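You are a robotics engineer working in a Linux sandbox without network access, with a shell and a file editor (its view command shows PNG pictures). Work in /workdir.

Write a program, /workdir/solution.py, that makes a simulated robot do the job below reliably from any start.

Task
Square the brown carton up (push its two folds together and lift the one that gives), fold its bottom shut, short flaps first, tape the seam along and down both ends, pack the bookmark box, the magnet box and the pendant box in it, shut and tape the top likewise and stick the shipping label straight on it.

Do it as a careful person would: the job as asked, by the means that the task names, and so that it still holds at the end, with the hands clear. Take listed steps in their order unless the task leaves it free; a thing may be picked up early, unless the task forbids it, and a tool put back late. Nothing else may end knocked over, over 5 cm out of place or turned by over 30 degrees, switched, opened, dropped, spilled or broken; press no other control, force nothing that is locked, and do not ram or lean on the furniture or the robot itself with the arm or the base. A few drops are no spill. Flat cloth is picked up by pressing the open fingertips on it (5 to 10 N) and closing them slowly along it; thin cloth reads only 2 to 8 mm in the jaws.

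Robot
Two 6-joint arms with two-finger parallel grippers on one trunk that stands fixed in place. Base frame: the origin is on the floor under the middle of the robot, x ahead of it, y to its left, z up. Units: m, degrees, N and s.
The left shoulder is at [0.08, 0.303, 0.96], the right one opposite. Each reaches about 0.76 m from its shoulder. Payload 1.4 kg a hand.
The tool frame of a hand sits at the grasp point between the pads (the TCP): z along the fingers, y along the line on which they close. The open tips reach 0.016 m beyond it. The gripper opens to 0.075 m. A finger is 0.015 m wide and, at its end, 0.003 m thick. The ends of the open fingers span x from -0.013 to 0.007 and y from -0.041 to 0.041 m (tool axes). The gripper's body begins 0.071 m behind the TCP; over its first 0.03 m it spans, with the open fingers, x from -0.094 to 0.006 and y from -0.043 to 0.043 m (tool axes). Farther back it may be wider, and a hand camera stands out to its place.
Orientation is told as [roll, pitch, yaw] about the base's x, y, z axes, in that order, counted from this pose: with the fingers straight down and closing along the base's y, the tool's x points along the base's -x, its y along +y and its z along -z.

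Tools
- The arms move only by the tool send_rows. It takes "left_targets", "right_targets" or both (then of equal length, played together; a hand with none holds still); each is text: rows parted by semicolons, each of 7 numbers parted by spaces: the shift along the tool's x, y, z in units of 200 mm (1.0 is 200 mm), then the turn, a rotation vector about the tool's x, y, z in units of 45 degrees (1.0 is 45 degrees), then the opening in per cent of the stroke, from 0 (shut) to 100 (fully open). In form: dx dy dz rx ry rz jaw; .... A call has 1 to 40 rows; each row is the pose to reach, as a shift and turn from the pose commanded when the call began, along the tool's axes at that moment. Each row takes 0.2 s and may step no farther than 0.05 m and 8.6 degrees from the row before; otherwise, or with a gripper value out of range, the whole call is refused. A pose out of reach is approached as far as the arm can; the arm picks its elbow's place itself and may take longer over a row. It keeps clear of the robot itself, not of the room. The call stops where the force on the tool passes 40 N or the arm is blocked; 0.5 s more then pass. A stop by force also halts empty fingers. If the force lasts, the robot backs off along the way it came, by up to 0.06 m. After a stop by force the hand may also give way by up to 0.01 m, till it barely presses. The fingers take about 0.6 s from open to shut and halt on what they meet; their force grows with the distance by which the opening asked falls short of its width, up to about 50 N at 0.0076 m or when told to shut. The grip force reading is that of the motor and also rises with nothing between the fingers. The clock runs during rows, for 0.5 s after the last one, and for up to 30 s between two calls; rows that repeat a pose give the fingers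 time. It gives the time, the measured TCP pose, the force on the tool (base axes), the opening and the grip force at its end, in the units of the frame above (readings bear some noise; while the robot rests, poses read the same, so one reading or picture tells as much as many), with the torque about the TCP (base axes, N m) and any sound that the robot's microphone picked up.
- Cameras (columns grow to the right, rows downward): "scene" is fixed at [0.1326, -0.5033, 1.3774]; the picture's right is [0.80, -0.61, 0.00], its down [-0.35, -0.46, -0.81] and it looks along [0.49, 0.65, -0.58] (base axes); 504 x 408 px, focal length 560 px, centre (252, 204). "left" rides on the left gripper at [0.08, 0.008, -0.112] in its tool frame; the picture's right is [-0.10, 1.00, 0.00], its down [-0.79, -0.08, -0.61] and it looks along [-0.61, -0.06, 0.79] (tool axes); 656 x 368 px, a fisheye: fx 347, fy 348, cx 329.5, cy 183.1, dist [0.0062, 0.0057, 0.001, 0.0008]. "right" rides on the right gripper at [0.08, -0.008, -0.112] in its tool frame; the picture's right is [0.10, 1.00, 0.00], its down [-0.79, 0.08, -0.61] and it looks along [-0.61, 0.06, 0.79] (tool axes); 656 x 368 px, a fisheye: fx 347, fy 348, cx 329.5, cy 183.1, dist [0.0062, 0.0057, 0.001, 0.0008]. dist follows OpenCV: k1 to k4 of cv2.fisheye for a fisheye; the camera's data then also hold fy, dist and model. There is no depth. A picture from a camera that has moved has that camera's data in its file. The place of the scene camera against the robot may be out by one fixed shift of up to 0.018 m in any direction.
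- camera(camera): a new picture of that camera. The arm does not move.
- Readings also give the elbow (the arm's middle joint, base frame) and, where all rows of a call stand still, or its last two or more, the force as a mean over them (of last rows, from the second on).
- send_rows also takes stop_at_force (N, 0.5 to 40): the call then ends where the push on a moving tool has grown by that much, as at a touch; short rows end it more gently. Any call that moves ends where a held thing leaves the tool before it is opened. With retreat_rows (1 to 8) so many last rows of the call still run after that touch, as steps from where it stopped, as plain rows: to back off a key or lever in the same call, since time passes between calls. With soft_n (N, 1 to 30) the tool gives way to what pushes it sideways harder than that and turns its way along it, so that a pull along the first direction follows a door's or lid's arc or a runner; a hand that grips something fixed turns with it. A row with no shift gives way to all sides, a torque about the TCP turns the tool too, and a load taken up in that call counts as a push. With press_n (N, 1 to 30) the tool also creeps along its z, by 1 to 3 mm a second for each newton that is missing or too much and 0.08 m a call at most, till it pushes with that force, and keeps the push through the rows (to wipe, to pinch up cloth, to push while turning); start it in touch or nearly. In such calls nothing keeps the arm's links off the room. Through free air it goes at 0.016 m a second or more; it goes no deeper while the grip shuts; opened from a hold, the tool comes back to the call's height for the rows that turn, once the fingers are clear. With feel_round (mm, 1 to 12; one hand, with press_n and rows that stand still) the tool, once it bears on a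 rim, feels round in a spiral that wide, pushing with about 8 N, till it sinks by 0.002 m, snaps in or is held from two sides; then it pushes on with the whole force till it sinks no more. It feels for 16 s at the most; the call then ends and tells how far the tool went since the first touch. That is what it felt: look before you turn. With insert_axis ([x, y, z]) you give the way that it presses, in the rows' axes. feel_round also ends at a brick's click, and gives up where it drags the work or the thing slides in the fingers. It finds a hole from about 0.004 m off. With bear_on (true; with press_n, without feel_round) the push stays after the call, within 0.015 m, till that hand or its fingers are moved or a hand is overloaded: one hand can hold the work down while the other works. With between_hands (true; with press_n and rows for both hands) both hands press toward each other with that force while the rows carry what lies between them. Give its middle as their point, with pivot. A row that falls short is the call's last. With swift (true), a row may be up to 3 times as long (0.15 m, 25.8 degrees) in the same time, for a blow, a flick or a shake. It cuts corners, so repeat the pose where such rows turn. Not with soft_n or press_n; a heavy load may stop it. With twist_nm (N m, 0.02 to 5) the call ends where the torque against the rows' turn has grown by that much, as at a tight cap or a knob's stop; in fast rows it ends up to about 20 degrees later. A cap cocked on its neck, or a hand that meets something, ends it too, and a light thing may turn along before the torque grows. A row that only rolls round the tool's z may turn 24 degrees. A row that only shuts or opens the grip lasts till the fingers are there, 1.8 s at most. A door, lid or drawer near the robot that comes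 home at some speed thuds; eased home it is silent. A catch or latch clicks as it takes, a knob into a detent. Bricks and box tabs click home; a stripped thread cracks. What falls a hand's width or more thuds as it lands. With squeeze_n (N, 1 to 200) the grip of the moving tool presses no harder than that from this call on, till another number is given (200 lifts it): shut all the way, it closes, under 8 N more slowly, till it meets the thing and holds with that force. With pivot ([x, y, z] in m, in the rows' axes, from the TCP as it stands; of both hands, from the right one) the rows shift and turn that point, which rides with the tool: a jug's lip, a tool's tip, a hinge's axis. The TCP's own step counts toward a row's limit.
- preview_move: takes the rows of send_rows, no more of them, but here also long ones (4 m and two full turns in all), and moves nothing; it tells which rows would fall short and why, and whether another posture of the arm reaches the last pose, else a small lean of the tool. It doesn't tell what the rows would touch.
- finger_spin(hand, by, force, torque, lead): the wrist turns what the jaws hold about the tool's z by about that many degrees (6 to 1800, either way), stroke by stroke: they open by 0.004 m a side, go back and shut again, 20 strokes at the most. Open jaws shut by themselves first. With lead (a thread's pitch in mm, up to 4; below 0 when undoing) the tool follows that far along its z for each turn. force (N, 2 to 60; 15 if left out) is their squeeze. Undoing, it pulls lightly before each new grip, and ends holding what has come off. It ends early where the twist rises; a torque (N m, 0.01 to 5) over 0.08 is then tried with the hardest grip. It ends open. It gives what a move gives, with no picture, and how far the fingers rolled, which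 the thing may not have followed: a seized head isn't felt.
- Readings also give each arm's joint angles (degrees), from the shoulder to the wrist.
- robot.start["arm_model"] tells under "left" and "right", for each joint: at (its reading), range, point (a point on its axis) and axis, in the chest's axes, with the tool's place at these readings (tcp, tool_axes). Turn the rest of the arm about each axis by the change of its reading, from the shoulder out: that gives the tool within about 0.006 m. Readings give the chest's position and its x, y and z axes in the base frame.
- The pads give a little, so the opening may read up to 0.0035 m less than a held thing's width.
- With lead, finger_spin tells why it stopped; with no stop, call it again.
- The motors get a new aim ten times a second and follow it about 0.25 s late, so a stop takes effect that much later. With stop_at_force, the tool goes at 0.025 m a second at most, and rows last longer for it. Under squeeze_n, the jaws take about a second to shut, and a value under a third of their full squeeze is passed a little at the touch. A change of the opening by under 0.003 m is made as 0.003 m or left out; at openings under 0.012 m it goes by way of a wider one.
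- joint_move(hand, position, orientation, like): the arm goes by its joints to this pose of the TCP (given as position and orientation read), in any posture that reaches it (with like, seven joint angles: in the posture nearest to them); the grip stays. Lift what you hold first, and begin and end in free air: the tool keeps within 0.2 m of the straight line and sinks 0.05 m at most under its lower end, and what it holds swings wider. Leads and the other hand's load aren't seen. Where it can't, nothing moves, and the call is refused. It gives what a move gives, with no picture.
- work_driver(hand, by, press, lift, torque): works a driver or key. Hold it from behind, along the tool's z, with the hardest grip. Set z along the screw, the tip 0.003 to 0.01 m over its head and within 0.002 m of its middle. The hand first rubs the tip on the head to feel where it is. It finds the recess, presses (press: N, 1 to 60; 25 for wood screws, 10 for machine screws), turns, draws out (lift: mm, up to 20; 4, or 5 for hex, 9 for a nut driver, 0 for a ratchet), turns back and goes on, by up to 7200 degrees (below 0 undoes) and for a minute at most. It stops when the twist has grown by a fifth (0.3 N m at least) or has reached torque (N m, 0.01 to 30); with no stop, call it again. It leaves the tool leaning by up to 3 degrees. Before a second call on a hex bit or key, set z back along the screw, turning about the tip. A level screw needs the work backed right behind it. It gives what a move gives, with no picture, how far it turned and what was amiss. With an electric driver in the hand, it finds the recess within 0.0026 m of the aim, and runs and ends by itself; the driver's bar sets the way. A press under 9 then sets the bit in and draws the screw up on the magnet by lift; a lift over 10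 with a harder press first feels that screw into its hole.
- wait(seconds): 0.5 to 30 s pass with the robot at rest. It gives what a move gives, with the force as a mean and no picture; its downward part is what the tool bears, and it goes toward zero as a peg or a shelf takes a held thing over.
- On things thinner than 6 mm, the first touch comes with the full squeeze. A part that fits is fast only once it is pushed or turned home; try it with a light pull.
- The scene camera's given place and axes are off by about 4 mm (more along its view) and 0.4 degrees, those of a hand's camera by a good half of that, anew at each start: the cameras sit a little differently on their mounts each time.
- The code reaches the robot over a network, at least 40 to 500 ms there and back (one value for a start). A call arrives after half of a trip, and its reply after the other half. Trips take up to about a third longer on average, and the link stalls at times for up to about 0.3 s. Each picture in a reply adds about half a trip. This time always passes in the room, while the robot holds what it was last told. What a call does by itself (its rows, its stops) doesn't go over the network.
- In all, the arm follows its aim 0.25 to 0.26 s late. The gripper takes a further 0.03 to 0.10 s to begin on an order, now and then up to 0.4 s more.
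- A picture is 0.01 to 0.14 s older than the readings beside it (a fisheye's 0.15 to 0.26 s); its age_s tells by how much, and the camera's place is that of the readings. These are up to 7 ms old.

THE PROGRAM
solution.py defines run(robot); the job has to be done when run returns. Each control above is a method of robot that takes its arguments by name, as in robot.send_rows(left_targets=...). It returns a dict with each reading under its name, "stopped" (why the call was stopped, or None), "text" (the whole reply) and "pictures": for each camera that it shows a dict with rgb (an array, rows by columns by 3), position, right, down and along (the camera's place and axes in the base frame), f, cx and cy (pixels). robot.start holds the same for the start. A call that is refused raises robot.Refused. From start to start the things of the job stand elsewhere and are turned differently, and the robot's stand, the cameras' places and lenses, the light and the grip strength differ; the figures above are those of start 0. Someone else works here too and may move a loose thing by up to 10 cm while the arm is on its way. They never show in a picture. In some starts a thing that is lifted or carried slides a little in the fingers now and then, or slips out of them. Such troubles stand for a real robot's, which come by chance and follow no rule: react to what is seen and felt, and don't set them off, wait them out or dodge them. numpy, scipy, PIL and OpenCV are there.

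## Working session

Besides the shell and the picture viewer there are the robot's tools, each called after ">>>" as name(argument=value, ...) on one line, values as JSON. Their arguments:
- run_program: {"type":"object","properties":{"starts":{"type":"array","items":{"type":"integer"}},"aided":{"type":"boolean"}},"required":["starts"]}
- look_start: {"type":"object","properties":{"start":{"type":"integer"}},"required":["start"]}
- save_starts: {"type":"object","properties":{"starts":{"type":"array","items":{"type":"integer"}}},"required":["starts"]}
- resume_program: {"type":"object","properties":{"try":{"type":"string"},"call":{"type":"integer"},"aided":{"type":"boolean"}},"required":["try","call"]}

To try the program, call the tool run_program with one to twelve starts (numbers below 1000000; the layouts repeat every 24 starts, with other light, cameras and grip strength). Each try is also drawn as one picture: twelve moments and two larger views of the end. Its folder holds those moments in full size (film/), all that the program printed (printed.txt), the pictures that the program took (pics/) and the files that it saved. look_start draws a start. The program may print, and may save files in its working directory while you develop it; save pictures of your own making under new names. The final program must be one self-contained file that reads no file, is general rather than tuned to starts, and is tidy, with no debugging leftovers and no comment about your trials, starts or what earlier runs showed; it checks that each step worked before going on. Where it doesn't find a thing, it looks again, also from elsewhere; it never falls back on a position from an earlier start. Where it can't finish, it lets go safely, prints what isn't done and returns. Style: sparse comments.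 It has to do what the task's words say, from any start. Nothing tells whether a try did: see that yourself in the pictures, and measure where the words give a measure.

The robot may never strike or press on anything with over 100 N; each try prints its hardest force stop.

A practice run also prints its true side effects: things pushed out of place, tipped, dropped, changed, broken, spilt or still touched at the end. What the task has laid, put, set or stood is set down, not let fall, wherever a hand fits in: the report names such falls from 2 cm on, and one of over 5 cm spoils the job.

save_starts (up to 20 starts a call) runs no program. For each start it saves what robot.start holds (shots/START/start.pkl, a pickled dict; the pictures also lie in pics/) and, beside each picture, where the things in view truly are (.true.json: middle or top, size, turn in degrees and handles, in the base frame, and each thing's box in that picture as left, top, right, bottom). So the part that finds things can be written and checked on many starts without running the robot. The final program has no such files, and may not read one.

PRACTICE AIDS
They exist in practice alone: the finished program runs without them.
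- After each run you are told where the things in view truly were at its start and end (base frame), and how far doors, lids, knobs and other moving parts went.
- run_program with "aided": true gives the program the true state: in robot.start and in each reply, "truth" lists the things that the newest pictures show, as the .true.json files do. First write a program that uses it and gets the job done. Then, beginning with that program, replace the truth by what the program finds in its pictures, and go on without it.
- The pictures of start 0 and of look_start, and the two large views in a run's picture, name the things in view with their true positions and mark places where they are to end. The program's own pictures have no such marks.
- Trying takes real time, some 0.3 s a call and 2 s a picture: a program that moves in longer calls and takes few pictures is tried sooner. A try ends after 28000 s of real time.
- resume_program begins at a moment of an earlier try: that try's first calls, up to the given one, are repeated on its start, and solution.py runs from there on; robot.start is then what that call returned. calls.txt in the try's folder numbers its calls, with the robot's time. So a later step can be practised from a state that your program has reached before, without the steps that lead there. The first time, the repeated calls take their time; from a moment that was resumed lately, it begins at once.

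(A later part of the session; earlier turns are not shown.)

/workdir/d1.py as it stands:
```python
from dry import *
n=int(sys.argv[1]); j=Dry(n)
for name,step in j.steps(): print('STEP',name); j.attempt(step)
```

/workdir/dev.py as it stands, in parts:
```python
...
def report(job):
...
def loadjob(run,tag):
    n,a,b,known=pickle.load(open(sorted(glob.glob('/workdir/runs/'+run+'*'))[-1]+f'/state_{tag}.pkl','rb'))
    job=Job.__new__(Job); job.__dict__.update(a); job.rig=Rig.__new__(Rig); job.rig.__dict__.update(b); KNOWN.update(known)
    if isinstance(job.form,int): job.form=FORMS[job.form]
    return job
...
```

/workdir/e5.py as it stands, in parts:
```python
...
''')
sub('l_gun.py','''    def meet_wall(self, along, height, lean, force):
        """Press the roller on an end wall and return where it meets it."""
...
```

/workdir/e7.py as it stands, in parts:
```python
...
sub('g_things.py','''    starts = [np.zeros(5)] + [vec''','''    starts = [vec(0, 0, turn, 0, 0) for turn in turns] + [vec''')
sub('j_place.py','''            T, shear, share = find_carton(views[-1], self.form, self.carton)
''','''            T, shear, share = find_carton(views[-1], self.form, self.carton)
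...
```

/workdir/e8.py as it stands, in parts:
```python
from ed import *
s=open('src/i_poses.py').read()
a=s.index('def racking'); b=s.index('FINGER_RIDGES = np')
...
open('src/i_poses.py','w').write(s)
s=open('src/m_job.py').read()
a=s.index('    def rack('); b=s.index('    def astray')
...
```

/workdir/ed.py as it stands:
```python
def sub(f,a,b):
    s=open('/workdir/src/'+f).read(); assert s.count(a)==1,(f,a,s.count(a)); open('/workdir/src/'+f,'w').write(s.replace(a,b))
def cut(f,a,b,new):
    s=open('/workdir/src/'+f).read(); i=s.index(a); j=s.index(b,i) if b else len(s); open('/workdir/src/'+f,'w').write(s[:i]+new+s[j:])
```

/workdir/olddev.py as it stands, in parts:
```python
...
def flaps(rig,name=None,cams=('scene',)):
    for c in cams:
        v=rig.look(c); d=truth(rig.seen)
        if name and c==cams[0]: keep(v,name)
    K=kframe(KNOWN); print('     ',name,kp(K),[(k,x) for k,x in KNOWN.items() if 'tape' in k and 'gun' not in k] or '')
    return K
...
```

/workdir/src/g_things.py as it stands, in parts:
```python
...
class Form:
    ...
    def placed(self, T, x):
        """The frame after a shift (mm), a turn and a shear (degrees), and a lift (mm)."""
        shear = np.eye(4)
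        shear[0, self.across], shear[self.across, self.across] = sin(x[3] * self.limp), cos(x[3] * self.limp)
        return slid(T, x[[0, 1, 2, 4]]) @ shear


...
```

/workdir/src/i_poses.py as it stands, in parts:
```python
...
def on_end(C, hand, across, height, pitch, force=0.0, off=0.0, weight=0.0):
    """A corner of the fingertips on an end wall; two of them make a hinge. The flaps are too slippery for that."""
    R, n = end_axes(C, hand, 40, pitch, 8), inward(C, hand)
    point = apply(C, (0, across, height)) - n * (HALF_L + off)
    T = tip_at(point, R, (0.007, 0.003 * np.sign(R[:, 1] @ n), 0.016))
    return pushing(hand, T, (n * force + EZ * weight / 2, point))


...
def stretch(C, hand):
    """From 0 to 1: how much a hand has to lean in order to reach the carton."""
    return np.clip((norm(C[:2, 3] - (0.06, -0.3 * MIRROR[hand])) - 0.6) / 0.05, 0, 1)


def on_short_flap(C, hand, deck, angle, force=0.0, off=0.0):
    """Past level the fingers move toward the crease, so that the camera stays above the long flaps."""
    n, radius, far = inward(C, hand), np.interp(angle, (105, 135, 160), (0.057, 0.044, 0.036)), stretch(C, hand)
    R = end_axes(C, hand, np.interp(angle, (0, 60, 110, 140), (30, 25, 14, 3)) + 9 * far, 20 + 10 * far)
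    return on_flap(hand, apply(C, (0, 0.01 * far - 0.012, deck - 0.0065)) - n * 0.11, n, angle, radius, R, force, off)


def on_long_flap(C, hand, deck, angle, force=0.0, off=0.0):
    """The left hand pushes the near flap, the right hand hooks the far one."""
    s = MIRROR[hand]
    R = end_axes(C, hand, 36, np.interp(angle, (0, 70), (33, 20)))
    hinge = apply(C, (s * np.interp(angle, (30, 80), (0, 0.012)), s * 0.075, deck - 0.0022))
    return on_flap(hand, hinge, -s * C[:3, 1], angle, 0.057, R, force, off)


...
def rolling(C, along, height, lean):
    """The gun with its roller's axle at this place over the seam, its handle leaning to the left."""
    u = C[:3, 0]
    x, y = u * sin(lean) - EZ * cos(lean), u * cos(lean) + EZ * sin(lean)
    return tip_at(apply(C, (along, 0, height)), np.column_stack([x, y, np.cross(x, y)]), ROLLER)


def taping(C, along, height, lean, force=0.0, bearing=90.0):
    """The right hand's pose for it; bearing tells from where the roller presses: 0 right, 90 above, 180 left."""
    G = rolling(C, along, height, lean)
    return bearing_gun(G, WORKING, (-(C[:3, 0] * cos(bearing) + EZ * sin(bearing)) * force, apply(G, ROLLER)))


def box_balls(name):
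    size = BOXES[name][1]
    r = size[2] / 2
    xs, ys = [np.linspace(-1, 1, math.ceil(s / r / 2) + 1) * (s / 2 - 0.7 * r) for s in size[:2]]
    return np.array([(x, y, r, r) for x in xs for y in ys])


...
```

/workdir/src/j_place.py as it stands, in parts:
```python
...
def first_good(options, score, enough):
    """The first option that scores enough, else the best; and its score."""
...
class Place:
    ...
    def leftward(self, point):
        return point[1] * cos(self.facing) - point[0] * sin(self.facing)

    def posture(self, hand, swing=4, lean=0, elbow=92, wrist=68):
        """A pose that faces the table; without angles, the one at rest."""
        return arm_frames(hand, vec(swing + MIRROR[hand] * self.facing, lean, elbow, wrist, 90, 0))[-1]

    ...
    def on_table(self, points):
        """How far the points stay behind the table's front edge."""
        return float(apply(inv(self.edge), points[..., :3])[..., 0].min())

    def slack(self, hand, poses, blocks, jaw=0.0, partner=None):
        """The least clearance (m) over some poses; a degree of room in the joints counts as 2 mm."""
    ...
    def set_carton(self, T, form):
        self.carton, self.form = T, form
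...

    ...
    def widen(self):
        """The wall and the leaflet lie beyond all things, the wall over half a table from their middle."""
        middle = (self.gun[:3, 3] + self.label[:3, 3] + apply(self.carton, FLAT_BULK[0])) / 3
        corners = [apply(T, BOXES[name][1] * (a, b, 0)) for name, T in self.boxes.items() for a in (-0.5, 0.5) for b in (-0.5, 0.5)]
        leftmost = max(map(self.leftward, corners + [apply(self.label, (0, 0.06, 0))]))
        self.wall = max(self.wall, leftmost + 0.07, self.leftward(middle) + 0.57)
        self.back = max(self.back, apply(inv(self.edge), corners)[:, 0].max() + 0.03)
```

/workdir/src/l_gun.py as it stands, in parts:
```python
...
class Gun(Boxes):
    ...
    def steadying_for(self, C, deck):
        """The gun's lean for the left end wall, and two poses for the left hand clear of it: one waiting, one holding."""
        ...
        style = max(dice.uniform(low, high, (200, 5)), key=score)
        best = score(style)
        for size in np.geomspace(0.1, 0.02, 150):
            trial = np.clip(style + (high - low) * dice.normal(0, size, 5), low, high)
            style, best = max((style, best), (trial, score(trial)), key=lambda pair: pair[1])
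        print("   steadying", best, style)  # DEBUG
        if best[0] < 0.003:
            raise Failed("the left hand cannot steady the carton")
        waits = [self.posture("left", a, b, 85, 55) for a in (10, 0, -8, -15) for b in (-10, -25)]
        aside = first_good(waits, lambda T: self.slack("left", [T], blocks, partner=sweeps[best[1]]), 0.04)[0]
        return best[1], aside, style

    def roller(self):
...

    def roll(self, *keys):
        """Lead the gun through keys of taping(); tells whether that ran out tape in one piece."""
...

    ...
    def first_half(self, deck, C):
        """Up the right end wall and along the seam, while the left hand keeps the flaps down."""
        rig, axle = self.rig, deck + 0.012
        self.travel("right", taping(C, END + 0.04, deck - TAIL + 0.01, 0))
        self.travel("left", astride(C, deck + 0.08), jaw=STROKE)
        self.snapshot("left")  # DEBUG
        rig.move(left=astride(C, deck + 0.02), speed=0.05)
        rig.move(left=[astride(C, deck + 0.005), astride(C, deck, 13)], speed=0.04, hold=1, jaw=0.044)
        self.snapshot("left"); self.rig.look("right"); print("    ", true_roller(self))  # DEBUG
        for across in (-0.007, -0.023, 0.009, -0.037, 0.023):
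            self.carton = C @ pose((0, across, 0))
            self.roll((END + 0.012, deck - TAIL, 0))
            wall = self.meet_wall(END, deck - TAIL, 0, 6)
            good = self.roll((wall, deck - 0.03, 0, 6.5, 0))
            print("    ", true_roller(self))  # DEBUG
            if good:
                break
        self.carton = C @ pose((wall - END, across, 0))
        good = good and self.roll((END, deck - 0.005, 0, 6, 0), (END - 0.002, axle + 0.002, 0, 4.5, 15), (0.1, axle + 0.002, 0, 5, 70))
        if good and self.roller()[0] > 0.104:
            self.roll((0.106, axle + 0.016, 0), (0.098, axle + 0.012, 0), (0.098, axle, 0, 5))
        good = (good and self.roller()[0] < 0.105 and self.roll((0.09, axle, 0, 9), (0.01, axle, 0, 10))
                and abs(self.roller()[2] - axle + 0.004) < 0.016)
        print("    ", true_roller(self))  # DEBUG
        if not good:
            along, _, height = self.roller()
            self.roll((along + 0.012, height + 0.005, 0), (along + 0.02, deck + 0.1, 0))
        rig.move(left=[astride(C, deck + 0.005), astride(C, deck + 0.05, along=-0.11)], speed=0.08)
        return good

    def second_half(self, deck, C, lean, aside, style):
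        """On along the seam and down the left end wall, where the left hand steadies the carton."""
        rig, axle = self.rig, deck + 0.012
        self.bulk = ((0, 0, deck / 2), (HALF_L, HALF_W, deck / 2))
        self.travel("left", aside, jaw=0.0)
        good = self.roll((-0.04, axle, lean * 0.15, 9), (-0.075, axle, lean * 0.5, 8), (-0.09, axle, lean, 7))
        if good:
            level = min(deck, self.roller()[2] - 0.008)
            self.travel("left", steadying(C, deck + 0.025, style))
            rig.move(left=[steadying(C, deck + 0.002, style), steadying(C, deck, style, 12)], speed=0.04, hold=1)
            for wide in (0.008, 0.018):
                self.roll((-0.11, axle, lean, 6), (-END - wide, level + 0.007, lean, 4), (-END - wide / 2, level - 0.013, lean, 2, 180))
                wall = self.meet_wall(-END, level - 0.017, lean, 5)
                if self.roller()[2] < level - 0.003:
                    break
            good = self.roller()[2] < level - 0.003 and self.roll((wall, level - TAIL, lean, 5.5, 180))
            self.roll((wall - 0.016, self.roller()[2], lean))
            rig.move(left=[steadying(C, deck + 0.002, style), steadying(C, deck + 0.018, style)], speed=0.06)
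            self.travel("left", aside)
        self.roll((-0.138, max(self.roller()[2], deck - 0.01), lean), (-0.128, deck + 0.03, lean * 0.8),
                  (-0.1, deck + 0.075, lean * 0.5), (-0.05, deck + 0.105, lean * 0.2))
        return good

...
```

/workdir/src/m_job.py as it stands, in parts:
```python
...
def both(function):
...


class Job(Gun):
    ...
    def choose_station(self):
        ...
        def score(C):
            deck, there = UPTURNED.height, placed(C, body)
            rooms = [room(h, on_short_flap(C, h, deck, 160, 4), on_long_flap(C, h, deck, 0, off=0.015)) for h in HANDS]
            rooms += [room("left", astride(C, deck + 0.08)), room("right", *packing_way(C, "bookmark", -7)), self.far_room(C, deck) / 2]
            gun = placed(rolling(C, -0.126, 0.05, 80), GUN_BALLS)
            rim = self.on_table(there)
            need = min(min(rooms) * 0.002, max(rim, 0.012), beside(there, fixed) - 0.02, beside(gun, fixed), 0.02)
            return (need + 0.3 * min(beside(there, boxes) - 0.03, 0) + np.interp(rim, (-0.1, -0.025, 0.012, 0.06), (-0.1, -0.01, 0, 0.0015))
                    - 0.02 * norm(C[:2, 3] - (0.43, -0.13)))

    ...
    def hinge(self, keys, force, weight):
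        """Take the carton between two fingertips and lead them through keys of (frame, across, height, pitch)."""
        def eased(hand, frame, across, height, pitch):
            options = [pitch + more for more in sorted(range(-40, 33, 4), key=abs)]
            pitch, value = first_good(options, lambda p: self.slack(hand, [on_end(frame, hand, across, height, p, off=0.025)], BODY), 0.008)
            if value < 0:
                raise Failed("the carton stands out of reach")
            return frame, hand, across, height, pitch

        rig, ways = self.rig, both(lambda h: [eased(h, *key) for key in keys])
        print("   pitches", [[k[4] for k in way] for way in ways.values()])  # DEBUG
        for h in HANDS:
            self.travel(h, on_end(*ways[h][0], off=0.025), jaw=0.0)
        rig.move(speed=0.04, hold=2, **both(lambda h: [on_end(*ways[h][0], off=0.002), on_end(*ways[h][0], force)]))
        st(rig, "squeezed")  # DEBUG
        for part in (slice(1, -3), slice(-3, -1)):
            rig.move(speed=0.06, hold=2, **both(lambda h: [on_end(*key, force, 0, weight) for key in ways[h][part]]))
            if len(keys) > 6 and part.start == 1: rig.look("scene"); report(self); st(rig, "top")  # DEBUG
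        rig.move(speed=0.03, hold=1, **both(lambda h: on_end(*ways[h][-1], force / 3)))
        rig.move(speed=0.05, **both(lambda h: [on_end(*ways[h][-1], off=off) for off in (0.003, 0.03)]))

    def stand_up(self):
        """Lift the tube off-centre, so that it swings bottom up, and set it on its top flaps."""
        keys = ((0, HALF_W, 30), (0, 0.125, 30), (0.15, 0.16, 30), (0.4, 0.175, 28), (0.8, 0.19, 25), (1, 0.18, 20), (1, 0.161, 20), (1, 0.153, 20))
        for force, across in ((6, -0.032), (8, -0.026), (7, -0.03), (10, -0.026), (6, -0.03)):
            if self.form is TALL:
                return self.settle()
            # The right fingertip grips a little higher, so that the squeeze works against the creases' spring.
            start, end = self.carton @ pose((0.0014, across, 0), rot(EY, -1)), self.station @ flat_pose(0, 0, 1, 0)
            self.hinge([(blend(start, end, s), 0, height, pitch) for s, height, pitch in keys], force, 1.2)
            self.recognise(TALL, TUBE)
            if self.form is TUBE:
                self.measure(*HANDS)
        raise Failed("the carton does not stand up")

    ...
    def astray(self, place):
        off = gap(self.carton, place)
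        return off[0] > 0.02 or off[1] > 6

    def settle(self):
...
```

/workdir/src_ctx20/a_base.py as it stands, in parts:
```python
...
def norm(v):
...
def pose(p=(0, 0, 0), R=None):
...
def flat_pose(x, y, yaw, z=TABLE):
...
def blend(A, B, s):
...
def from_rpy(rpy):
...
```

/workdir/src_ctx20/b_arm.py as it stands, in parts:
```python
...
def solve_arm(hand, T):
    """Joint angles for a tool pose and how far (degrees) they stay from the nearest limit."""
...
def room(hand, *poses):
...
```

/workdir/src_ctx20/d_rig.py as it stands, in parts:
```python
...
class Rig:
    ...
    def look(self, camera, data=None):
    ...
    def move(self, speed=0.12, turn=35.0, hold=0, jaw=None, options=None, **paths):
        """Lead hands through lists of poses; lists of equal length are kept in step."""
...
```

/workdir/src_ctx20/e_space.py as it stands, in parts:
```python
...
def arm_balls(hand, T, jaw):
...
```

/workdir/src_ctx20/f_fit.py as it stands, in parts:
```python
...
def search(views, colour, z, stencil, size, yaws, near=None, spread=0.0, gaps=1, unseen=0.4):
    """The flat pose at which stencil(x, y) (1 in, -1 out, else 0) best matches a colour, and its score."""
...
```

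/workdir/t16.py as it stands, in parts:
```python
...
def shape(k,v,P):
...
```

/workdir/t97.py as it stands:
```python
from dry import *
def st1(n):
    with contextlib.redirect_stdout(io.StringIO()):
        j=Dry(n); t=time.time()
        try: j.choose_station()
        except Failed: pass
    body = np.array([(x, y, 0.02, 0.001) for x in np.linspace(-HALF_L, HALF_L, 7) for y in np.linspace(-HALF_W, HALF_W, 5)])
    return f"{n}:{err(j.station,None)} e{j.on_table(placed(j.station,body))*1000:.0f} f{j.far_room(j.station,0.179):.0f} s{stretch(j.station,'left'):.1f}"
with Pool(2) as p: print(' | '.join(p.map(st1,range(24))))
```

View /workdir/runs/111_start1030/film.png

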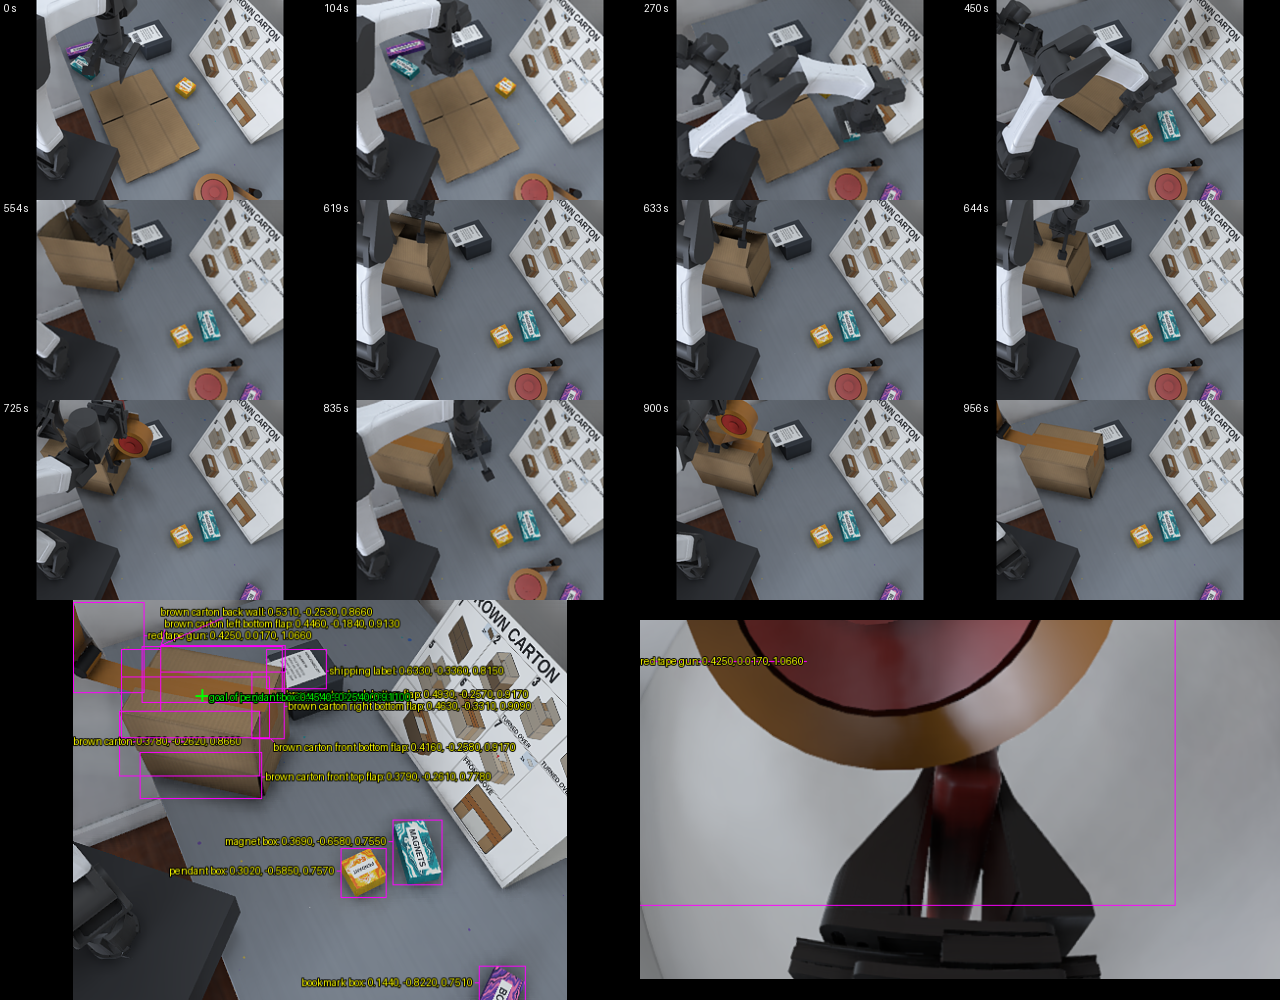

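```bash
cd /workdir && cat > t105.py <<'E'
from dry import *
def f(a):
    j=loadjob('111_start1030',4); j.gun=None; C=flat_pose(*a); j.set_carton(C,UPTURNED)
    body = np.array([(x, y, 0.02, 0.001) for x in np.linspace(-HALF_L, HALF_L, 7) for y in np.linspace(-HALF_W, HALF_W, 5)])
    s=f'{a} rim {j.on_table(placed(C,body))*1000:.0f} lf {room("left",on_short_flap(C,"left",0.179,160,4),on_long_flap(C,"left",0.179,0,off=0.015),on_long_flap(C,"left",0.106,90)):.0f} '
    for deck in (0.179,0.106):
        b=io.StringIO()
        with contextlib.redirect_stdout(b):
            try: j.steadying_for(C,deck)
            except Failed as e: print(e)
        s+=b.getvalue().strip().replace('\n',' ')[9:]+' | '
    return s
np.set_printoptions(precision=2)
with Pool(2) as p: print('\n'.join(p.map(f,[(0.45,-0.22,-85),(0.44,-0.24,-89),(0.42,-0.26,-89),(0.44,-0.26,-89),(0.42,-0.26,-97),(0.44,-0.24,-97),(0.44,-0.24,-80),(0.42,-0.26,-80),(0.47,-0.22,-89),(0.44,-0.24,-105)])))
E
python3 t105.py | sed 's/\(0\.[0-9][0-9][0-9]\)[0-9]*/\1/g'
```

```text
(0.45, -0.22, -85) rim -21 lf 20  (0.023, 80) [ -0.02  -0.04 -17.43  43.     3.3 ] |  (0.020, 68) [ -0.01  -0.05 -14.16  47.59 -18.92] | 
(0.44, -0.24, -89) rim -13 lf 12  (0.019, 80) [ -0.03  -0.05 -26.75  47.74 -21.37] |  (0.015, 74) [ -0.02  -0.05  -7.03  47.94 -22.71] | 
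(0.42, -0.26, -89) rim -12 lf 7  (0.018, 86) [ -0.03  -0.05 -18.57  45.95 -43.65] |  (0.008, 68) [ -0.02  -0.05 -12.59  43.96 -14.03] | 
(0.44, -0.26, -89) rim 2 lf -13  (0.015, 86) [ -0.03  -0.04 -14.36  43.54  -1.48] |  (0.010, 74) [ -0.03  -0.06  -9.3   49.68 -38.69] | 
(0.42, -0.26, -97) rim -8 lf 5  (0.000, 68) [ -0.05  -0.05 -26.37  47.02   4.11] the left hand cannot steady the carton |  (0.003, 68) [ -0.03  -0.05  -7.77  44.25 -10.63] | 
(0.44, -0.24, -97) rim -9 lf 10  (-0.023, 56) [ -0.03  -0.05 -58.13  53.61 -65.82] the left hand cannot steady the carton |  (-0.013, 56) [ -0.05  -0.03 -37.18  52.95   7.68] the left hand cannot steady the carton | 
(0.44, -0.24, -80) rim -14 lf 10  (0.018, 80) [ -0.03  -0.04 -21.51  43.52  10.2 ] |  (-0.010, 56) [ -0.03  -0.05 -14.31  49.08 -15.21] the left hand cannot steady the carton | 
(0.42, -0.26, -80) rim -14 lf 2  (0.008, 74) [ -0.03  -0.04 -14.59  43.91   4.62] |  (-0.008, 56) [ -0.03  -0.05 -11.4   47.83 -13.65] the left hand cannot steady the carton | 
(0.47, -0.22, -89) rim -6 lf 10  (-0.027, 56) [ -0.04  -0.03 -45.51  44.3   46.61] the left hand cannot steady the carton |  (-0.015, 56) [ -0.02  -0.05 -60.46  54.56 -46.08] the left hand cannot steady the carton | 
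(0.44, -0.24, -105) rim -2 lf -2 gun does not reach the carton's left end | gun does not reach the carton's left end | 
```

```bash
cd /workdir && cat > t106.py <<'E'
from dev import *
import re
names=['motor']*4+['cam']*4+(['fi']*4+['fb']*2+['fc']*2+['fr']*4+['rail']*5)*2+['upper']*5+['fore']*6+['wrist']*3
for R in sorted(glob.glob('runs/1[01]*_start*')+glob.glob('runs/09*_start*')):
    if not os.path.exists(R+'/texts.txt'): continue
    for blk in re.split(r'(?m)^#',open(R+'/texts.txt').read())[1:]:
        if 'other arm' not in blk: continue
        g=lambda k:eval(re.search(k+r': (.*)',blk)[1])
        B=[arm_balls(h,pose(g(h+'_position'),from_rpy(g(h+'_orientation'))),g(h+'_opening')) for h in HANDS]
        d=np.linalg.norm(B[0][:,None,:3]-B[1][None,:,:3],axis=-1)-B[0][:,None,3]-B[1][None,:,3]
        o=np.argsort(d.ravel())[:3]
        print(R[5:],blk.split()[0],[(names[k//d.shape[1]]+str(k//d.shape[1]),names[k%d.shape[1]]+str(k%d.shape[1]),round(d.ravel()[k]*1000)) for k in o])
E
python3 t106.py | head -50
```

```text
104_start80 583 [('cam7', 'fore48', 33), ('cam7', 'fore49', 41), ('cam7', 'fore47', 48)]
107_start102 454 [('cam7', 'fore51', 16), ('cam7', 'fore52', 24), ('cam7', 'fore50', 36)]
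107_start1031 310 [('fi10', 'upper46', 9), ('fi9', 'upper46', 10), ('rail20', 'fore48', 12)]
107_start1031 316 [('rail20', 'fore48', 8), ('fi10', 'upper46', 9), ('cam7', 'upper46', 10)]
107_start1031 318 [('cam7', 'upper46', -1), ('rail20', 'fore48', 9), ('rail20', 'fore49', 11)]
107_start1031 319 [('cam7', 'upper46', -1), ('rail20', 'fore48', 9), ('rail20', 'fore49', 11)]
107_start1031 320 [('rail20', 'fore48', -2), ('rail20', 'fore49', -1), ('rail21', 'fore49', 1)]
107_start1031 330 [('cam7', 'upper45', 1), ('cam7', 'upper44', 4), ('cam6', 'upper45', 23)]
107_start1031 332 [('cam7', 'upper45', -10), ('cam7', 'upper44', -5), ('cam6', 'upper45', 11)]
107_start1031 334 [('wrist55', 'rail41', -5), ('wrist54', 'rail41', 1), ('rail24', 'fb30', 4)]
107_start1031 336 [('cam7', 'upper45', -1), ('cam7', 'upper44', 1), ('cam6', 'upper45', 20)]
107_start1031 338 [('cam7', 'upper45', -1), ('cam7', 'upper44', 1), ('cam6', 'upper45', 20)]
109_start1016 314 [('cam7', 'fore48', 32), ('cam7', 'fore49', 37), ('cam7', 'fore47', 50)]
109_start1016 554 [('cam7', 'fore47', 14), ('cam7', 'fore48', 35), ('cam6', 'fore47', 38)]
111_start1030 350 [('fore49', 'wrist55', 7), ('upper46', 'wrist55', 9), ('fore50', 'fore50', 10)]
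111_start1030 351 [('fore49', 'wrist55', 7), ('upper46', 'wrist55', 9), ('fore50', 'fore50', 10)]
111_start1030 354 [('fore50', 'fore50', 8), ('upper46', 'wrist55', 10), ('fore49', 'wrist55', 10)]
111_start1030 355 [('fore50', 'fore50', 8), ('upper46', 'wrist55', 10), ('fore49', 'wrist55', 10)]
111_start1030 361 [('fi25', 'wrist55', 12), ('fi8', 'wrist55', 12), ('fi26', 'wrist55', 24)]
111_start1030 363 [('fi25', 'wrist55', 25), ('fi8', 'wrist55', 25), ('fi26', 'wrist55', 36)]
111_start1030 415 [('cam7', 'cam7', 10), ('fore49', 'wrist55', 26), ('fore50', 'wrist55', 27)]
111_start1030 425 [('fi25', 'wrist55', 12), ('fi8', 'wrist55', 14), ('fi26', 'wrist55', 20)]
```

```bash
cd /workdir && python3 - <<'E'
from ed import *
sub('j_place.py','self.leftward(middle) + 0.57','self.leftward(middle) + 0.59')
sub('m_job.py','''        off = gap(self.carton, place)
        return off[0] > 0.02 or off[1] > 6
''','''        return max(np.divide(gap(self.carton, place), (0.02, 6))) > 1 - 0.35 * stretch(place, "left")
''')
cut('m_job.py','        keys = ((0, HALF_W, 30), (0, 0.125, 30)','        for force, across in ((6, -0.032)','''        keys = ((0, 0, HALF_W, 30), (0, 0, 0.125, 30), (0.15, -0.005, 0.16, 30), (0.4, -0.02, 0.178, 28), (0.9, -0.05, 0.19, 25),
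                (1, -0.05, 0.177, 22), (1, -0.03, 0.171, 20), (1, -0.012, 0.165, 20), (1, 0, 0.161, 20), (1, 0, 0.153, 20))
''')
sub('m_job.py','self.hinge([(blend(start, end, s), 0, height, pitch) for s, height, pitch in keys], force, 1.2)','self.hinge([(blend(start, end, s), *key) for s, *key in keys], force, 1.2)')
sub('m_job.py','"""Lift the tube off-centre, so that it swings bottom up, and set it on its top flaps."""','"""Lift the tube off-centre, so that it swings bottom up, and rock it onto its top flaps."""')
sub('m_job.py','''        for part in (slice(1, -3), slice(-3, -1)):
            rig.move(speed=0.06, hold=2, **both(lambda h: [on_end(*key, force, 0, weight) for key in ways[h][part]]))
            if len(keys) > 6 and part.start == 1: rig.look("scene"); report(self); st(rig, "top")  # DEBUG
''','''        top = min(5, len(keys) - 3)
        for part in (slice(1, top), slice(top, -1)):
            rig.move(speed=0.06, hold=2, **both(lambda h: [on_end(*key, force, 0, weight) for key in ways[h][part]]))
            if len(keys) > 6: rig.look("scene"); report(self); st(rig, "top")  # DEBUG
''')
cut('l_gun.py','        waits = [self.posture','        return best[1], aside, style','''        leaving = [arm_balls("right", taping(C, *key), 0.022) for key in tearing_off(deck, best[1])]
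        waits = [self.posture("left", a, b, 85, 55) for a in (10, 0, -8, -15, -25, -35) for b in (-10, -25)]
        aside = first_good(waits, lambda T: self.slack("left", [T], blocks, partner=np.vstack(leaving + [sweeps[best[1]]])), 0.04)[0]
''')
cut('l_gun.py','        self.roll((-0.138, max(self.roller()[2], deck - 0.01), lean),','        return good\n\n    def tape','''        self.roll((-0.138, max(self.roller()[2], deck - 0.01), lean), *tearing_off(deck, lean))
''')
sub('i_poses.py','''def box_balls(name):''','''def tearing_off(deck, lean):
    return (-0.128, deck + 0.03, lean * 0.8), (-0.1, deck + 0.075, lean * 0.5), (-0.05, deck + 0.105, lean * 0.2)


def box_balls(name):''')
sub('l_gun.py','''        return best[1], aside, style''','''        print("   aside", solve_arm("left", aside)[0][:2], self.slack("left", [aside], blocks, partner=np.vstack(leaving + [sweeps[best[1]]])))  # DEBUG
        return best[1], aside, style''')
E
for n in 22 9 21; do python3 d1.py $n | grep "OUT\|NOVIEW\|Failed\|pitches\|aside\|steadying" | cut -c1-150 & done; wait
```

```text
   pitches [[30, 30, 30, 28, 25, 22, 20, 20, 20, 20], [30, 30, 30, 28, 25, 22, 20, 20, 20, 20]]
   steadying (0.04219354505824331, 86) [ -0.025  -0.051 -29.314  55.899 -30.489]
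   aside [ 10. -25.] 0.04132349944348794
   pitches [[25, 25, 25, 25, 25, 25, 25, 25], [25, 25, 25, 25, 25, 25, 25, 25]]
   pitches [[32, 32, 32, 30, 18, 18, 18], [32, 32, 32, 30, 18, 18, 18]]
   steadying (0.04027378649254519, 86) [ -0.024  -0.055 -20.277  61.91  -54.481]
   aside [ 10. -10.] 0.05504049944306337
   pitches [[30, 30, 30, 28, 25, 22, 20, 20, 20, 20], [30, 30, 30, 28, 25, 22, 20, 20, 20, 20]]
   steadying (0.0446, 86) [ -0.009  -0.054 -22.057  56.315 -37.768]
   aside [ 10. -25.] 0.05717475442313029
   pitches [[25, 25, 25, 25, 25, 25, 25, 25], [25, 25, 25, 25, 25, 25, 25, 25]]
   pitches [[32, 32, 32, 30, 18, 18, 18], [32, 32, 32, 30, 18, 18, 18]]
   steadying (0.0446, 86) [ -0.02   -0.035 -32.472  66.025 -39.749]
   aside [ 10. -10.] 0.06124038765061045
NOVIEW flat carton left
OUT OF REACH left [45. 84. 23. 36. 72. 37.]
OUT OF REACH left [45. 84. 23. 36. 72. 37.]
OUT OF REACH left [45. 84. 23. 36. 72. 37.]
   pitches [[30, 30, 30, 28, 25, 22, 20, 20, 20, 20], [30, 30, 30, 28, 25, 22, 20, 20, 20, 20]]
OUT OF REACH left [52. 54. 26. 57. 86. 46.]
   steadying (0.01565896584546041, 74) [ -0.027  -0.047 -22.192  45.305 -21.688]
   aside [ 55. -25.] 0.05097239624527399
   pitches [[25, 25, 25, 25, 25, 25, 25, 25], [25, 25, 25, 25, 25, 25, 25, 25]]
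   pitches [[32, 32, 32, 30, 18, 18, 18], [32, 32, 32, 30, 18, 18, 18]]
   steadying (0.01739449956070443, 74) [ -0.032  -0.051 -17.655  50.275 -33.886]
   aside [ 55. -25.] 0.057315389351832544
   pitches [[20, 20, 20, 20, 20], [20, 20, 20, 20, 20]]
   pitches [[20, 20, 20, 20, 20], [20, 20, 16, 16, 16]]
NOVIEW label left
```

```bash
cd /workdir && python3 - <<'E'
from ed import *
sub('m_job.py','gun = placed(rolling(C, -0.126, 0.05, 80), GUN_BALLS)','gun = placed(rolling(C, -0.145, 0.05, 86), GUN_BALLS)')
E
python3 t97.py; python3 d1.py 22 | grep "OUT\|NOVIEW\|Failed\|aside\|steadying" | cut -c1-150; ./go.sh
```

```text
0:(450 -130 -89) e54 f40 s0.0 | 1:(430 -130 -89) e119 f48 s0.0 | 2:(430 -130 -89) e87 f48 s0.0 | 3:(430 -130 -89) e86 f48 s0.0 | 4:(460 -130 -89) e64 f35 s0.0 | 5:(430 -130 -89) e74 f48 s0.0 | 6:(480 -150 -89) e43 f25 s0.3 | 7:(450 -130 -89) e58 f40 s0.0 | 8:(430 -130 -89) e93 f48 s0.0 | 9:(480 -150 -89) e32 f25 s0.3 | 10:(430 -130 -89) e86 f48 s0.0 | 11:(430 -130 -89) e77 f48 s0.0 | 12:(430 -130 -89) e85 f48 s0.0 | 13:(430 -150 -89) e84 f48 s0.0 | 14:(420 -130 -89) e92 f51 s0.0 | 15:(420 -150 -89) e118 f51 s0.0 | 16:(450 -130 -89) e58 f40 s0.0 | 17:(430 -130 -89) e83 f48 s0.0 | 18:(430 -130 -89) e74 f48 s0.0 | 19:(430 -130 -89) e73 f48 s0.0 | 20:(450 -130 -89) e62 f40 s0.0 | 21:(430 -130 -89) e134 f48 s0.0 | 22:(450 -230 -89) e-16 f36 s1.0 | 23:(470 -120 -89) e59 f30 s0.0
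NOVIEW flat carton left
OUT OF REACH left [55. 54. 28. 55. 88. 48.]
OUT OF REACH left [55. 59. 16. 62. 88. 48.]
OUT OF REACH left [52. 53. 28. 56. 80. 44.]
   steadying (0.021788856965221974, 86) [ -0.027  -0.038 -27.567  49.221 -48.267]
   aside [ 45. -25.] 0.0521383805443219
   steadying (0.015575636646921083, 86) [ -0.044  -0.053 -12.088  53.406 -51.367]
   aside [ 55. -25.] 0.057315389351832544
NOVIEW label left
```

>>> run_program(starts=[1030,1054,1078,1050], aided=true)

```text
start 1030: the program ran to its end; ended at 4143 s after 1959 calls; force stops 2, the hardest at 46 N; side effects: none; picture: runs/112_start1030/film.png
truly, at the start (base frame, m): bookmark box middle [0.544, -0.112, 0.751], turned 131.0 degrees; brown carton inside top [0.343, -0.35, 0.818], turned -135.0 degrees; magnet box middle [0.453, -0.156, 0.755], turned 74.0 degrees; pendant box middle [0.489, -0.544, 0.757], turned -113.0 degrees; shipping label middle [0.633, -0.336, 0.815], turned -135.0 degrees; brown carton left bottom flap middle [0.34, -0.297, 0.748], turned to 0.0 degrees (shut 90.0, open 0.0); brown carton front bottom flap middle [0.312, -0.319, 0.742], turned to 0.0 degrees (shut 90.0, open 0.0); brown carton left wall middle [0.4, -0.357, 0.748], turned to 2.0 degrees (shut 90.0, open 0.0); brown carton back bottom flap middle [0.206, -0.425, 0.751], turned to 0.0 degrees (shut 90.0, open 0.0); brown carton back wall middle [0.269, -0.488, 0.751], turned to 178.0 degrees (shut 90.0, open 0.0); brown carton left top flap middle [0.46, -0.417, 0.748], turned to 0.0 degrees (shut 90.0, open 0.0); brown carton front top flap middle [0.438, -0.445, 0.742], turned to 0.0 degrees (shut 90.0, open 0.0); brown carton right bottom flap middle [0.184, -0.453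, 0.744], turned to -0.0 degrees (shut 90.0, open 0.0); brown carton right wall middle [0.244, -0.513, 0.744], turned to 2.0 degrees (shut 90.0, open 0.0); brown carton back top flap middle [0.332, -0.551, 0.751], turned to 0.0 degrees (shut 90.0, open 0.0); brown carton right top flap middle [0.304, -0.573, 0.744], turned to -0.0 degrees (shut 90.0, open 0.0)
truly, at the end (base frame, m): brown carton middle [0.541, -0.202, 0.792], turned -84.0 degrees; bookmark box middle [0.508, -0.2, 0.758], turned 98.0 degrees; pendant box middle [0.452, -0.217, 0.794], turned 98.0 degrees; shipping label middle [0.633, -0.336, 0.815], turned -135.0 degrees; brown carton left top flap middle [0.451, -0.085, 0.874], turned to -24.4 degrees (shut 90.0, open 0.0); brown carton right top flap middle [0.476, -0.322, 0.877], turned to 1.5 degrees (shut 90.0, open 0.0); brown carton back top flap middle [0.425, -0.218, 0.833], turned to 105.6 degrees (shut 90.0, open 0.0); brown carton left wall middle [0.453, -0.101, 0.792], turned to 88.4 degrees (shut 90.0, open 0.0); brown carton right wall middle [0.476, -0.323, 0.792], turned to 88.4 degrees (shut 90.0, open 0.0); brown carton back wall middle [0.388, -0.222, 0.792], turned to 91.6 degrees (shut 90.0, open 0.0); brown carton front top flap middle [0.504, -0.206, 0.834], turned to 104.3 degrees (shut 90.0, open 0.0); label feeder middle [0.651, -0.354, 0.777], turned -135.0 degrees; red tape gun middle [0.119, -0.71, 0.769], turned -3.0 degrees; leaflet middle [0.572, -0.727, 0.873], turned -135.0 degrees
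truly, parts that move: brown carton left bottom flap turns from 90 (shut) to 0 (open) degrees: 0 at the start, 0 to 147.1 on the way, 89.7 at the end; brown carton front bottom flap turns from 90 (shut) to 0 (open) degrees: 0 at the start, -14.1 to 90.4 on the way, 90.1 at the end; brown carton left wall turns from 90 (shut) to 0 (open) degrees: 2 at the start, 2 to 135 on the way, 88.4 at the end; brown carton back bottom flap turns from 90 (shut) to 0 (open) degrees: 0 at the start, -13.9 to 90.3 on the way, 90.2 at the end; brown carton back wall turns from 90 (shut) to 0 (open) degrees: 178 at the start, 45 to 178 on the way, 91.6 at the end; brown carton left top flap turns from 90 (shut) to 0 (open) degrees: 0 at the start, -47.8 to 2.5 on the way, -24.4 at the end; brown carton front top flap turns from 90 (shut) to 0 (open) degrees: 0 at the start, -13 to 108.1 on the way, 104.3 at the end; brown carton right bottom flap turns from 90 (shut) to 0 (open) degrees: -0 at the start, -0 to 158.4 on the way, 89.7 at the end

start 1054: the program ran to its end; ended at 628 s after 359 calls; force stops 0; side effects: none; picture: runs/112_start1054/film.png
truly, at the start (base frame, m): bookmark box middle [0.544, -0.112, 0.751], turned 131.0 degrees; brown carton inside top [0.343, -0.35, 0.818], turned -135.0 degrees; magnet box middle [0.453, -0.156, 0.755], turned 74.0 degrees; pendant box middle [0.489, -0.544, 0.757], turned -113.0 degrees; shipping label middle [0.633, -0.336, 0.815], turned -135.0 degrees; brown carton front bottom flap middle [0.312, -0.319, 0.742], turned to 0.0 degrees (shut 90.0, open 0.0); brown carton left bottom flap middle [0.34, -0.297, 0.748], turned to 0.0 degrees (shut 90.0, open 0.0); brown carton left wall middle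 [0.4, -0.357, 0.748], turned to 2.0 degrees (shut 90.0, open 0.0); brown carton back bottom flap middle [0.206, -0.425, 0.751], turned to 0.0 degrees (shut 90.0, open 0.0); brown carton back wall middle [0.269, -0.488, 0.751], turned to 178.0 degrees (shut 90.0, open 0.0); brown carton left top flap middle [0.46, -0.417, 0.748], turned to 0.0 degrees (shut 90.0, open 0.0); brown carton front top flap middle [0.438, -0.445, 0.742], turned to 0.0 degrees (shut 90.0, open 0.0); brown carton right bottom flap middle [0.184, -0.453, 0.744], turned to -0.0 degrees (shut 90.0, open 0.0); brown carton right wall middle [0.244, -0.513, 0.744], turned to 2.0 degrees (shut 90.0, open 0.0); brown carton back top flap middle [0.332, -0.551, 0.751], turned to 0.0 degrees (shut 90.0, open 0.0); brown carton right top flap middle [0.304, -0.573, 0.744], turned to -0.0 degrees (shut 90.0, open 0.0)
truly, at the end (base frame, m): brown carton middle [0.378, -0.222, 0.866], turned -88.0 degrees; bookmark box middle [0.352, -0.674, 0.751], turned -148.0 degrees; magnet box middle [0.14, -0.82, 0.755], turned 166.0 degrees; pendant box middle [0.035, -0.787, 0.757], turned 137.0 degrees; shipping label middle [0.633, -0.336, 0.815], turned -135.0 degrees; red tape gun middle [0.117, -0.707, 0.769], turned -4.0 degrees; brown carton front bottom flap middle [0.404, -0.221, 0.945], turned to 44.2 degrees (shut 90.0, open 0.0); brown carton left bottom flap middle [0.45, -0.148, 0.912], turned to 91.4 degrees (shut 90.0, open 0.0); brown carton left wall middle [0.45, -0.11, 0.866], turned to 87.7 degrees (shut 90.0, open 0.0); brown carton back bottom flap middle [0.502, -0.223, 0.941], turned to 50.4 degrees (shut 90.0, open 0.0); brown carton right bottom flap middle [0.459, -0.296, 0.911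], turned to 93.2 degrees (shut 90.0, open 0.0); brown carton left top flap middle [0.45, -0.11, 0.782], turned to 0.0 degrees (shut 90.0, open 0.0); brown carton front top flap middle [0.378, -0.222, 0.778], turned to 0.5 degrees (shut 90.0, open 0.0); brown carton back wall middle [0.531, -0.222, 0.866], turned to 92.3 degrees (shut 90.0, open 0.0); brown carton right wall middle [0.459, -0.334, 0.866], turned to 87.7 degrees (shut 90.0, open 0.0); brown carton right top flap middle [0.459, -0.334, 0.782], turned to -0.0 degrees (shut 90.0, open 0.0)
truly, parts that move: brown carton front bottom flap turns from 90 (shut) to 0 (open) degrees: 0 at the start, -1.4 to 76.4 on the way, 44.2 at the end; brown carton left bottom flap turns from 90 (shut) to 0 (open) degrees: 0 at the start, 0 to 150.5 on the way, 91.4 at the end; brown carton left wall turns from 90 (shut) to 0 (open) degrees: 2 at the start, 2 to 135 on the way, 87.7 at the end; brown carton back bottom flap turns from 90 (shut) to 0 (open) degrees: 0 at the start, -1.6 to 86.4 on the way, 50.4 at the end; brown carton back wall turns from 90 (shut) to 0 (open) degrees: 178 at the start, 45 to 178 on the way, 92.3 at the end; brown carton left top flap turns from 90 (shut) to 0 (open) degrees: 0 at the start, 0 to 0 on the way, 0 at the end; brown carton front top flap turns from 90 (shut) to 0 (open) degrees: 0 at the start, -0.8 to 1 on the way, 0.5 at the end; brown carton right bottom flap turns from 90 (shut) to 0 (open) degrees: -0 at the start, -0 to 153.4 on the way, 93.2 at the end

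start 1078: the program ran to its end; ended at 2099 s after 2129 calls; force stops 0; side effects: none; picture: runs/112_start1078/film.png
truly, at the start (base frame, m): bookmark box middle [0.544, -0.112, 0.751], turned 131.0 degrees; brown carton inside top [0.343, -0.35, 0.818], turned -135.0 degrees; magnet box middle [0.453, -0.155, 0.755], turned 74.0 degrees; pendant box middle [0.489, -0.544, 0.757], turned -113.0 degrees; shipping label middle [0.633, -0.336, 0.815], turned -135.0 degrees; brown carton back bottom flap middle [0.206, -0.425, 0.751], turned to 0.0 degrees (shut 90.0, open 0.0); brown carton front bottom flap middle [0.312, -0.319, 0.742], turned to 0.0 degrees (shut 90.0, open 0.0); brown carton left bottom flap middle [0.34, -0.297, 0.748], turned to 0.0 degrees (shut 90.0, open 0.0); brown carton back wall middle [0.269, -0.488, 0.751], turned to 178.0 degrees (shut 90.0, open 0.0); brown carton right bottom flap middle [0.184, -0.453, 0.744], turned to -0.0 degrees (shut 90.0, open 0.0); brown carton left wall middle [0.4, -0.357, 0.748], turned to 2.0 degrees (shut 90.0, open 0.0); brown carton right wall middle [0.244, -0.513, 0.744], turned to 2.0 degrees (shut 90.0, open 0.0); brown carton back top flap middle [0.332, -0.551, 0.751], turned to 0.0 degrees (shut 90.0, open 0.0); brown carton front top flap middle [0.438, -0.445, 0.742], turned to 0.0 degrees (shut 90.0, open 0.0); brown carton left top flap middle [0.46, -0.417, 0.748], turned to 0.0 degrees (shut 90.0, open 0.0); brown carton right top flap middle [0.304, -0.573, 0.744], turned to -0.0 degrees (shut 90.0, open 0.0)
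truly, at the end (base frame, m): brown carton middle [0.45, -0.042, 0.126], turned -75.0 degrees; bookmark box middle [0.403, -0.656, 0.751], turned -137.0 degrees; brown carton inside top [0.524, -0.022, 0.171], turned -75.0 degrees; magnet box middle [0.135, -0.817, 0.755], turned 166.0 degrees; pendant box middle [0.33, -0.622, 0.757], turned 136.0 degrees; shipping label middle [0.633, -0.336, 0.815], turned -135.0 degrees; red tape gun middle [0.125, -0.709, 0.769], turned -5.0 degrees; leaflet middle [0.572, -0.727, 0.873], turned -135.0 degrees
truly, parts that move: brown carton back bottom flap turns from 90 (shut) to 0 (open) degrees: 0 at the start, -1.5 to 30.7 on the way, 13.6 at the end; brown carton front bottom flap turns from 90 (shut) to 0 (open) degrees: 0 at the start, -1.5 to 90.5 on the way, 53.1 at the end; brown carton left bottom flap turns from 90 (shut) to 0 (open) degrees: 0 at the start, 0 to 154.5 on the way, 104 at the end; brown carton back wall turns from 90 (shut) to 0 (open) degrees: 178 at the start, 45 to 178 on the way, 92.6 at the end; brown carton right bottom flap turns from 90 (shut) to 0 (open) degrees: -0 at the start, -0 to 153.9 on the way, 92.7 at the end; brown carton left wall turns from 90 (shut) to 0 (open) degrees: 2 at the start, 2 to 135 on the way, 87.4 at the end; brown carton right wall turns from 90 (shut) to 0 (open) degrees: 2 at the start, 2 to 135 on the way, 87.4 at the end; brown carton back top flap turns from 90 (shut) to 0 (open) degrees: 0 at the start, -2.2 to 1.6 on the way, 0.3 at the end

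start 1050: the program ran to its end; ended at 1298 s after 604 calls; force stops 0; side effects: none; picture: runs/112_start1050/film.png
truly, at the start (base frame, m): brown carton middle [0.446, -0.099, 0.742], turned -74.0 degrees; bookmark box middle [0.443, 0.173, 0.751], turned 104.0 degrees; brown carton inside top [0.404, -0.111, 0.818], turned -74.0 degrees; magnet box middle [0.319, 0.195, 0.755], turned -89.0 degrees; pendant box middle [0.604, 0.066, 0.757], turned -29.0 degrees; shipping label middle [0.591, 0.194, 0.815], turned -93.0 degrees; brown carton left bottom flap middle [0.355, -0.089, 0.748], turned to 0.0 degrees (shut 90.0, open 0.0); brown carton front bottom flap middle [0.361, -0.124, 0.742], turned to 0.0 degrees (shut 90.0, open 0.0); brown carton back bottom flap middle [0.403, -0.267, 0.751], turned to 0.0 degrees (shut 90.0, open 0.0); brown carton left wall middle [0.437, -0.065, 0.748], turned to 2.0 degrees (shut 90.0, open 0.0); label feeder middle [0.617, 0.192, 0.777], turned -93.0 degrees; brown carton back wall middle [0.488, -0.243, 0.751], turned to 178.0 degrees (shut 90.0, open 0.0); brown carton left top flap middle [0.518, -0.041, 0.748], turned to 0.0 degrees (shut 90.0, open 0.0); brown carton front top flap middle [0.532, -0.074, 0.742], turned to 0.0 degrees (shut 90.0, open 0.0); brown carton back top flap middle [0.574, -0.218, 0.751], turned to 0.0 degrees (shut 90.0, open 0.0)
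truly, at the end (base frame, m): brown carton middle [0.516, -0.137, 0.792], turned -93.0 degrees; shipping label middle [0.413, -0.133, 0.845], turned 179.0 degrees; brown carton right top flap middle [0.434, -0.21, 0.839], turned to 90.0 degrees (shut 90.0, open 0.0); brown carton back top flap middle [0.401, -0.137, 0.843], turned to 90.3 degrees (shut 90.0, open 0.0); brown carton right wall middle [0.434, -0.248, 0.792], turned to 87.5 degrees (shut 90.0, open 0.0); brown carton front top flap middle [0.478, -0.135, 0.843], turned to 89.8 degrees (shut 90.0, open 0.0); brown carton back wall middle [0.363, -0.136, 0.792], turned to 92.5 degrees (shut 90.0, open 0.0); brown carton left top flap middle [0.445, -0.063, 0.836], turned to 94.7 degrees (shut 90.0, open 0.0); red tape gun middle [0.482, -0.489, 0.769], turned 18.0 degrees; brown carton left wall middle [0.445, -0.024, 0.792], turned to 87.5 degrees (shut 90.0, open 0.0); label feeder middle [0.617, 0.192, 0.777], turned -93.0 degrees
truly, parts that move: brown carton left bottom flap turns from 90 (shut) to 0 (open) degrees: 0 at the start, 0 to 157.6 on the way, 89.7 at the end; brown carton front bottom flap turns from 90 (shut) to 0 (open) degrees: 0 at the start, 0 to 90.5 on the way, 90 at the end; brown carton back bottom flap turns from 90 (shut) to 0 (open) degrees: 0 at the start, 0 to 90 on the way, 90 at the end; brown carton left wall turns from 90 (shut) to 0 (open) degrees: 2 at the start, 2 to 135 on the way, 87.5 at the end; brown carton back wall turns from 90 (shut) to 0 (open) degrees: 178 at the start, 45 to 178 on the way, 92.5 at the end; brown carton left top flap turns from 90 (shut) to 0 (open) degrees: 0 at the start, 0 to 155.7 on the way, 94.7 at the end; brown carton front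 top flap turns from 90 (shut) to 0 (open) degrees: 0 at the start, -0.5 to 89.9 on the way, 89.8 at the end; brown carton back top flap turns from 90 (shut) to 0 (open) degrees: 0 at the start, -0.2 to 90.3 on the way, 90.3 at the end
```

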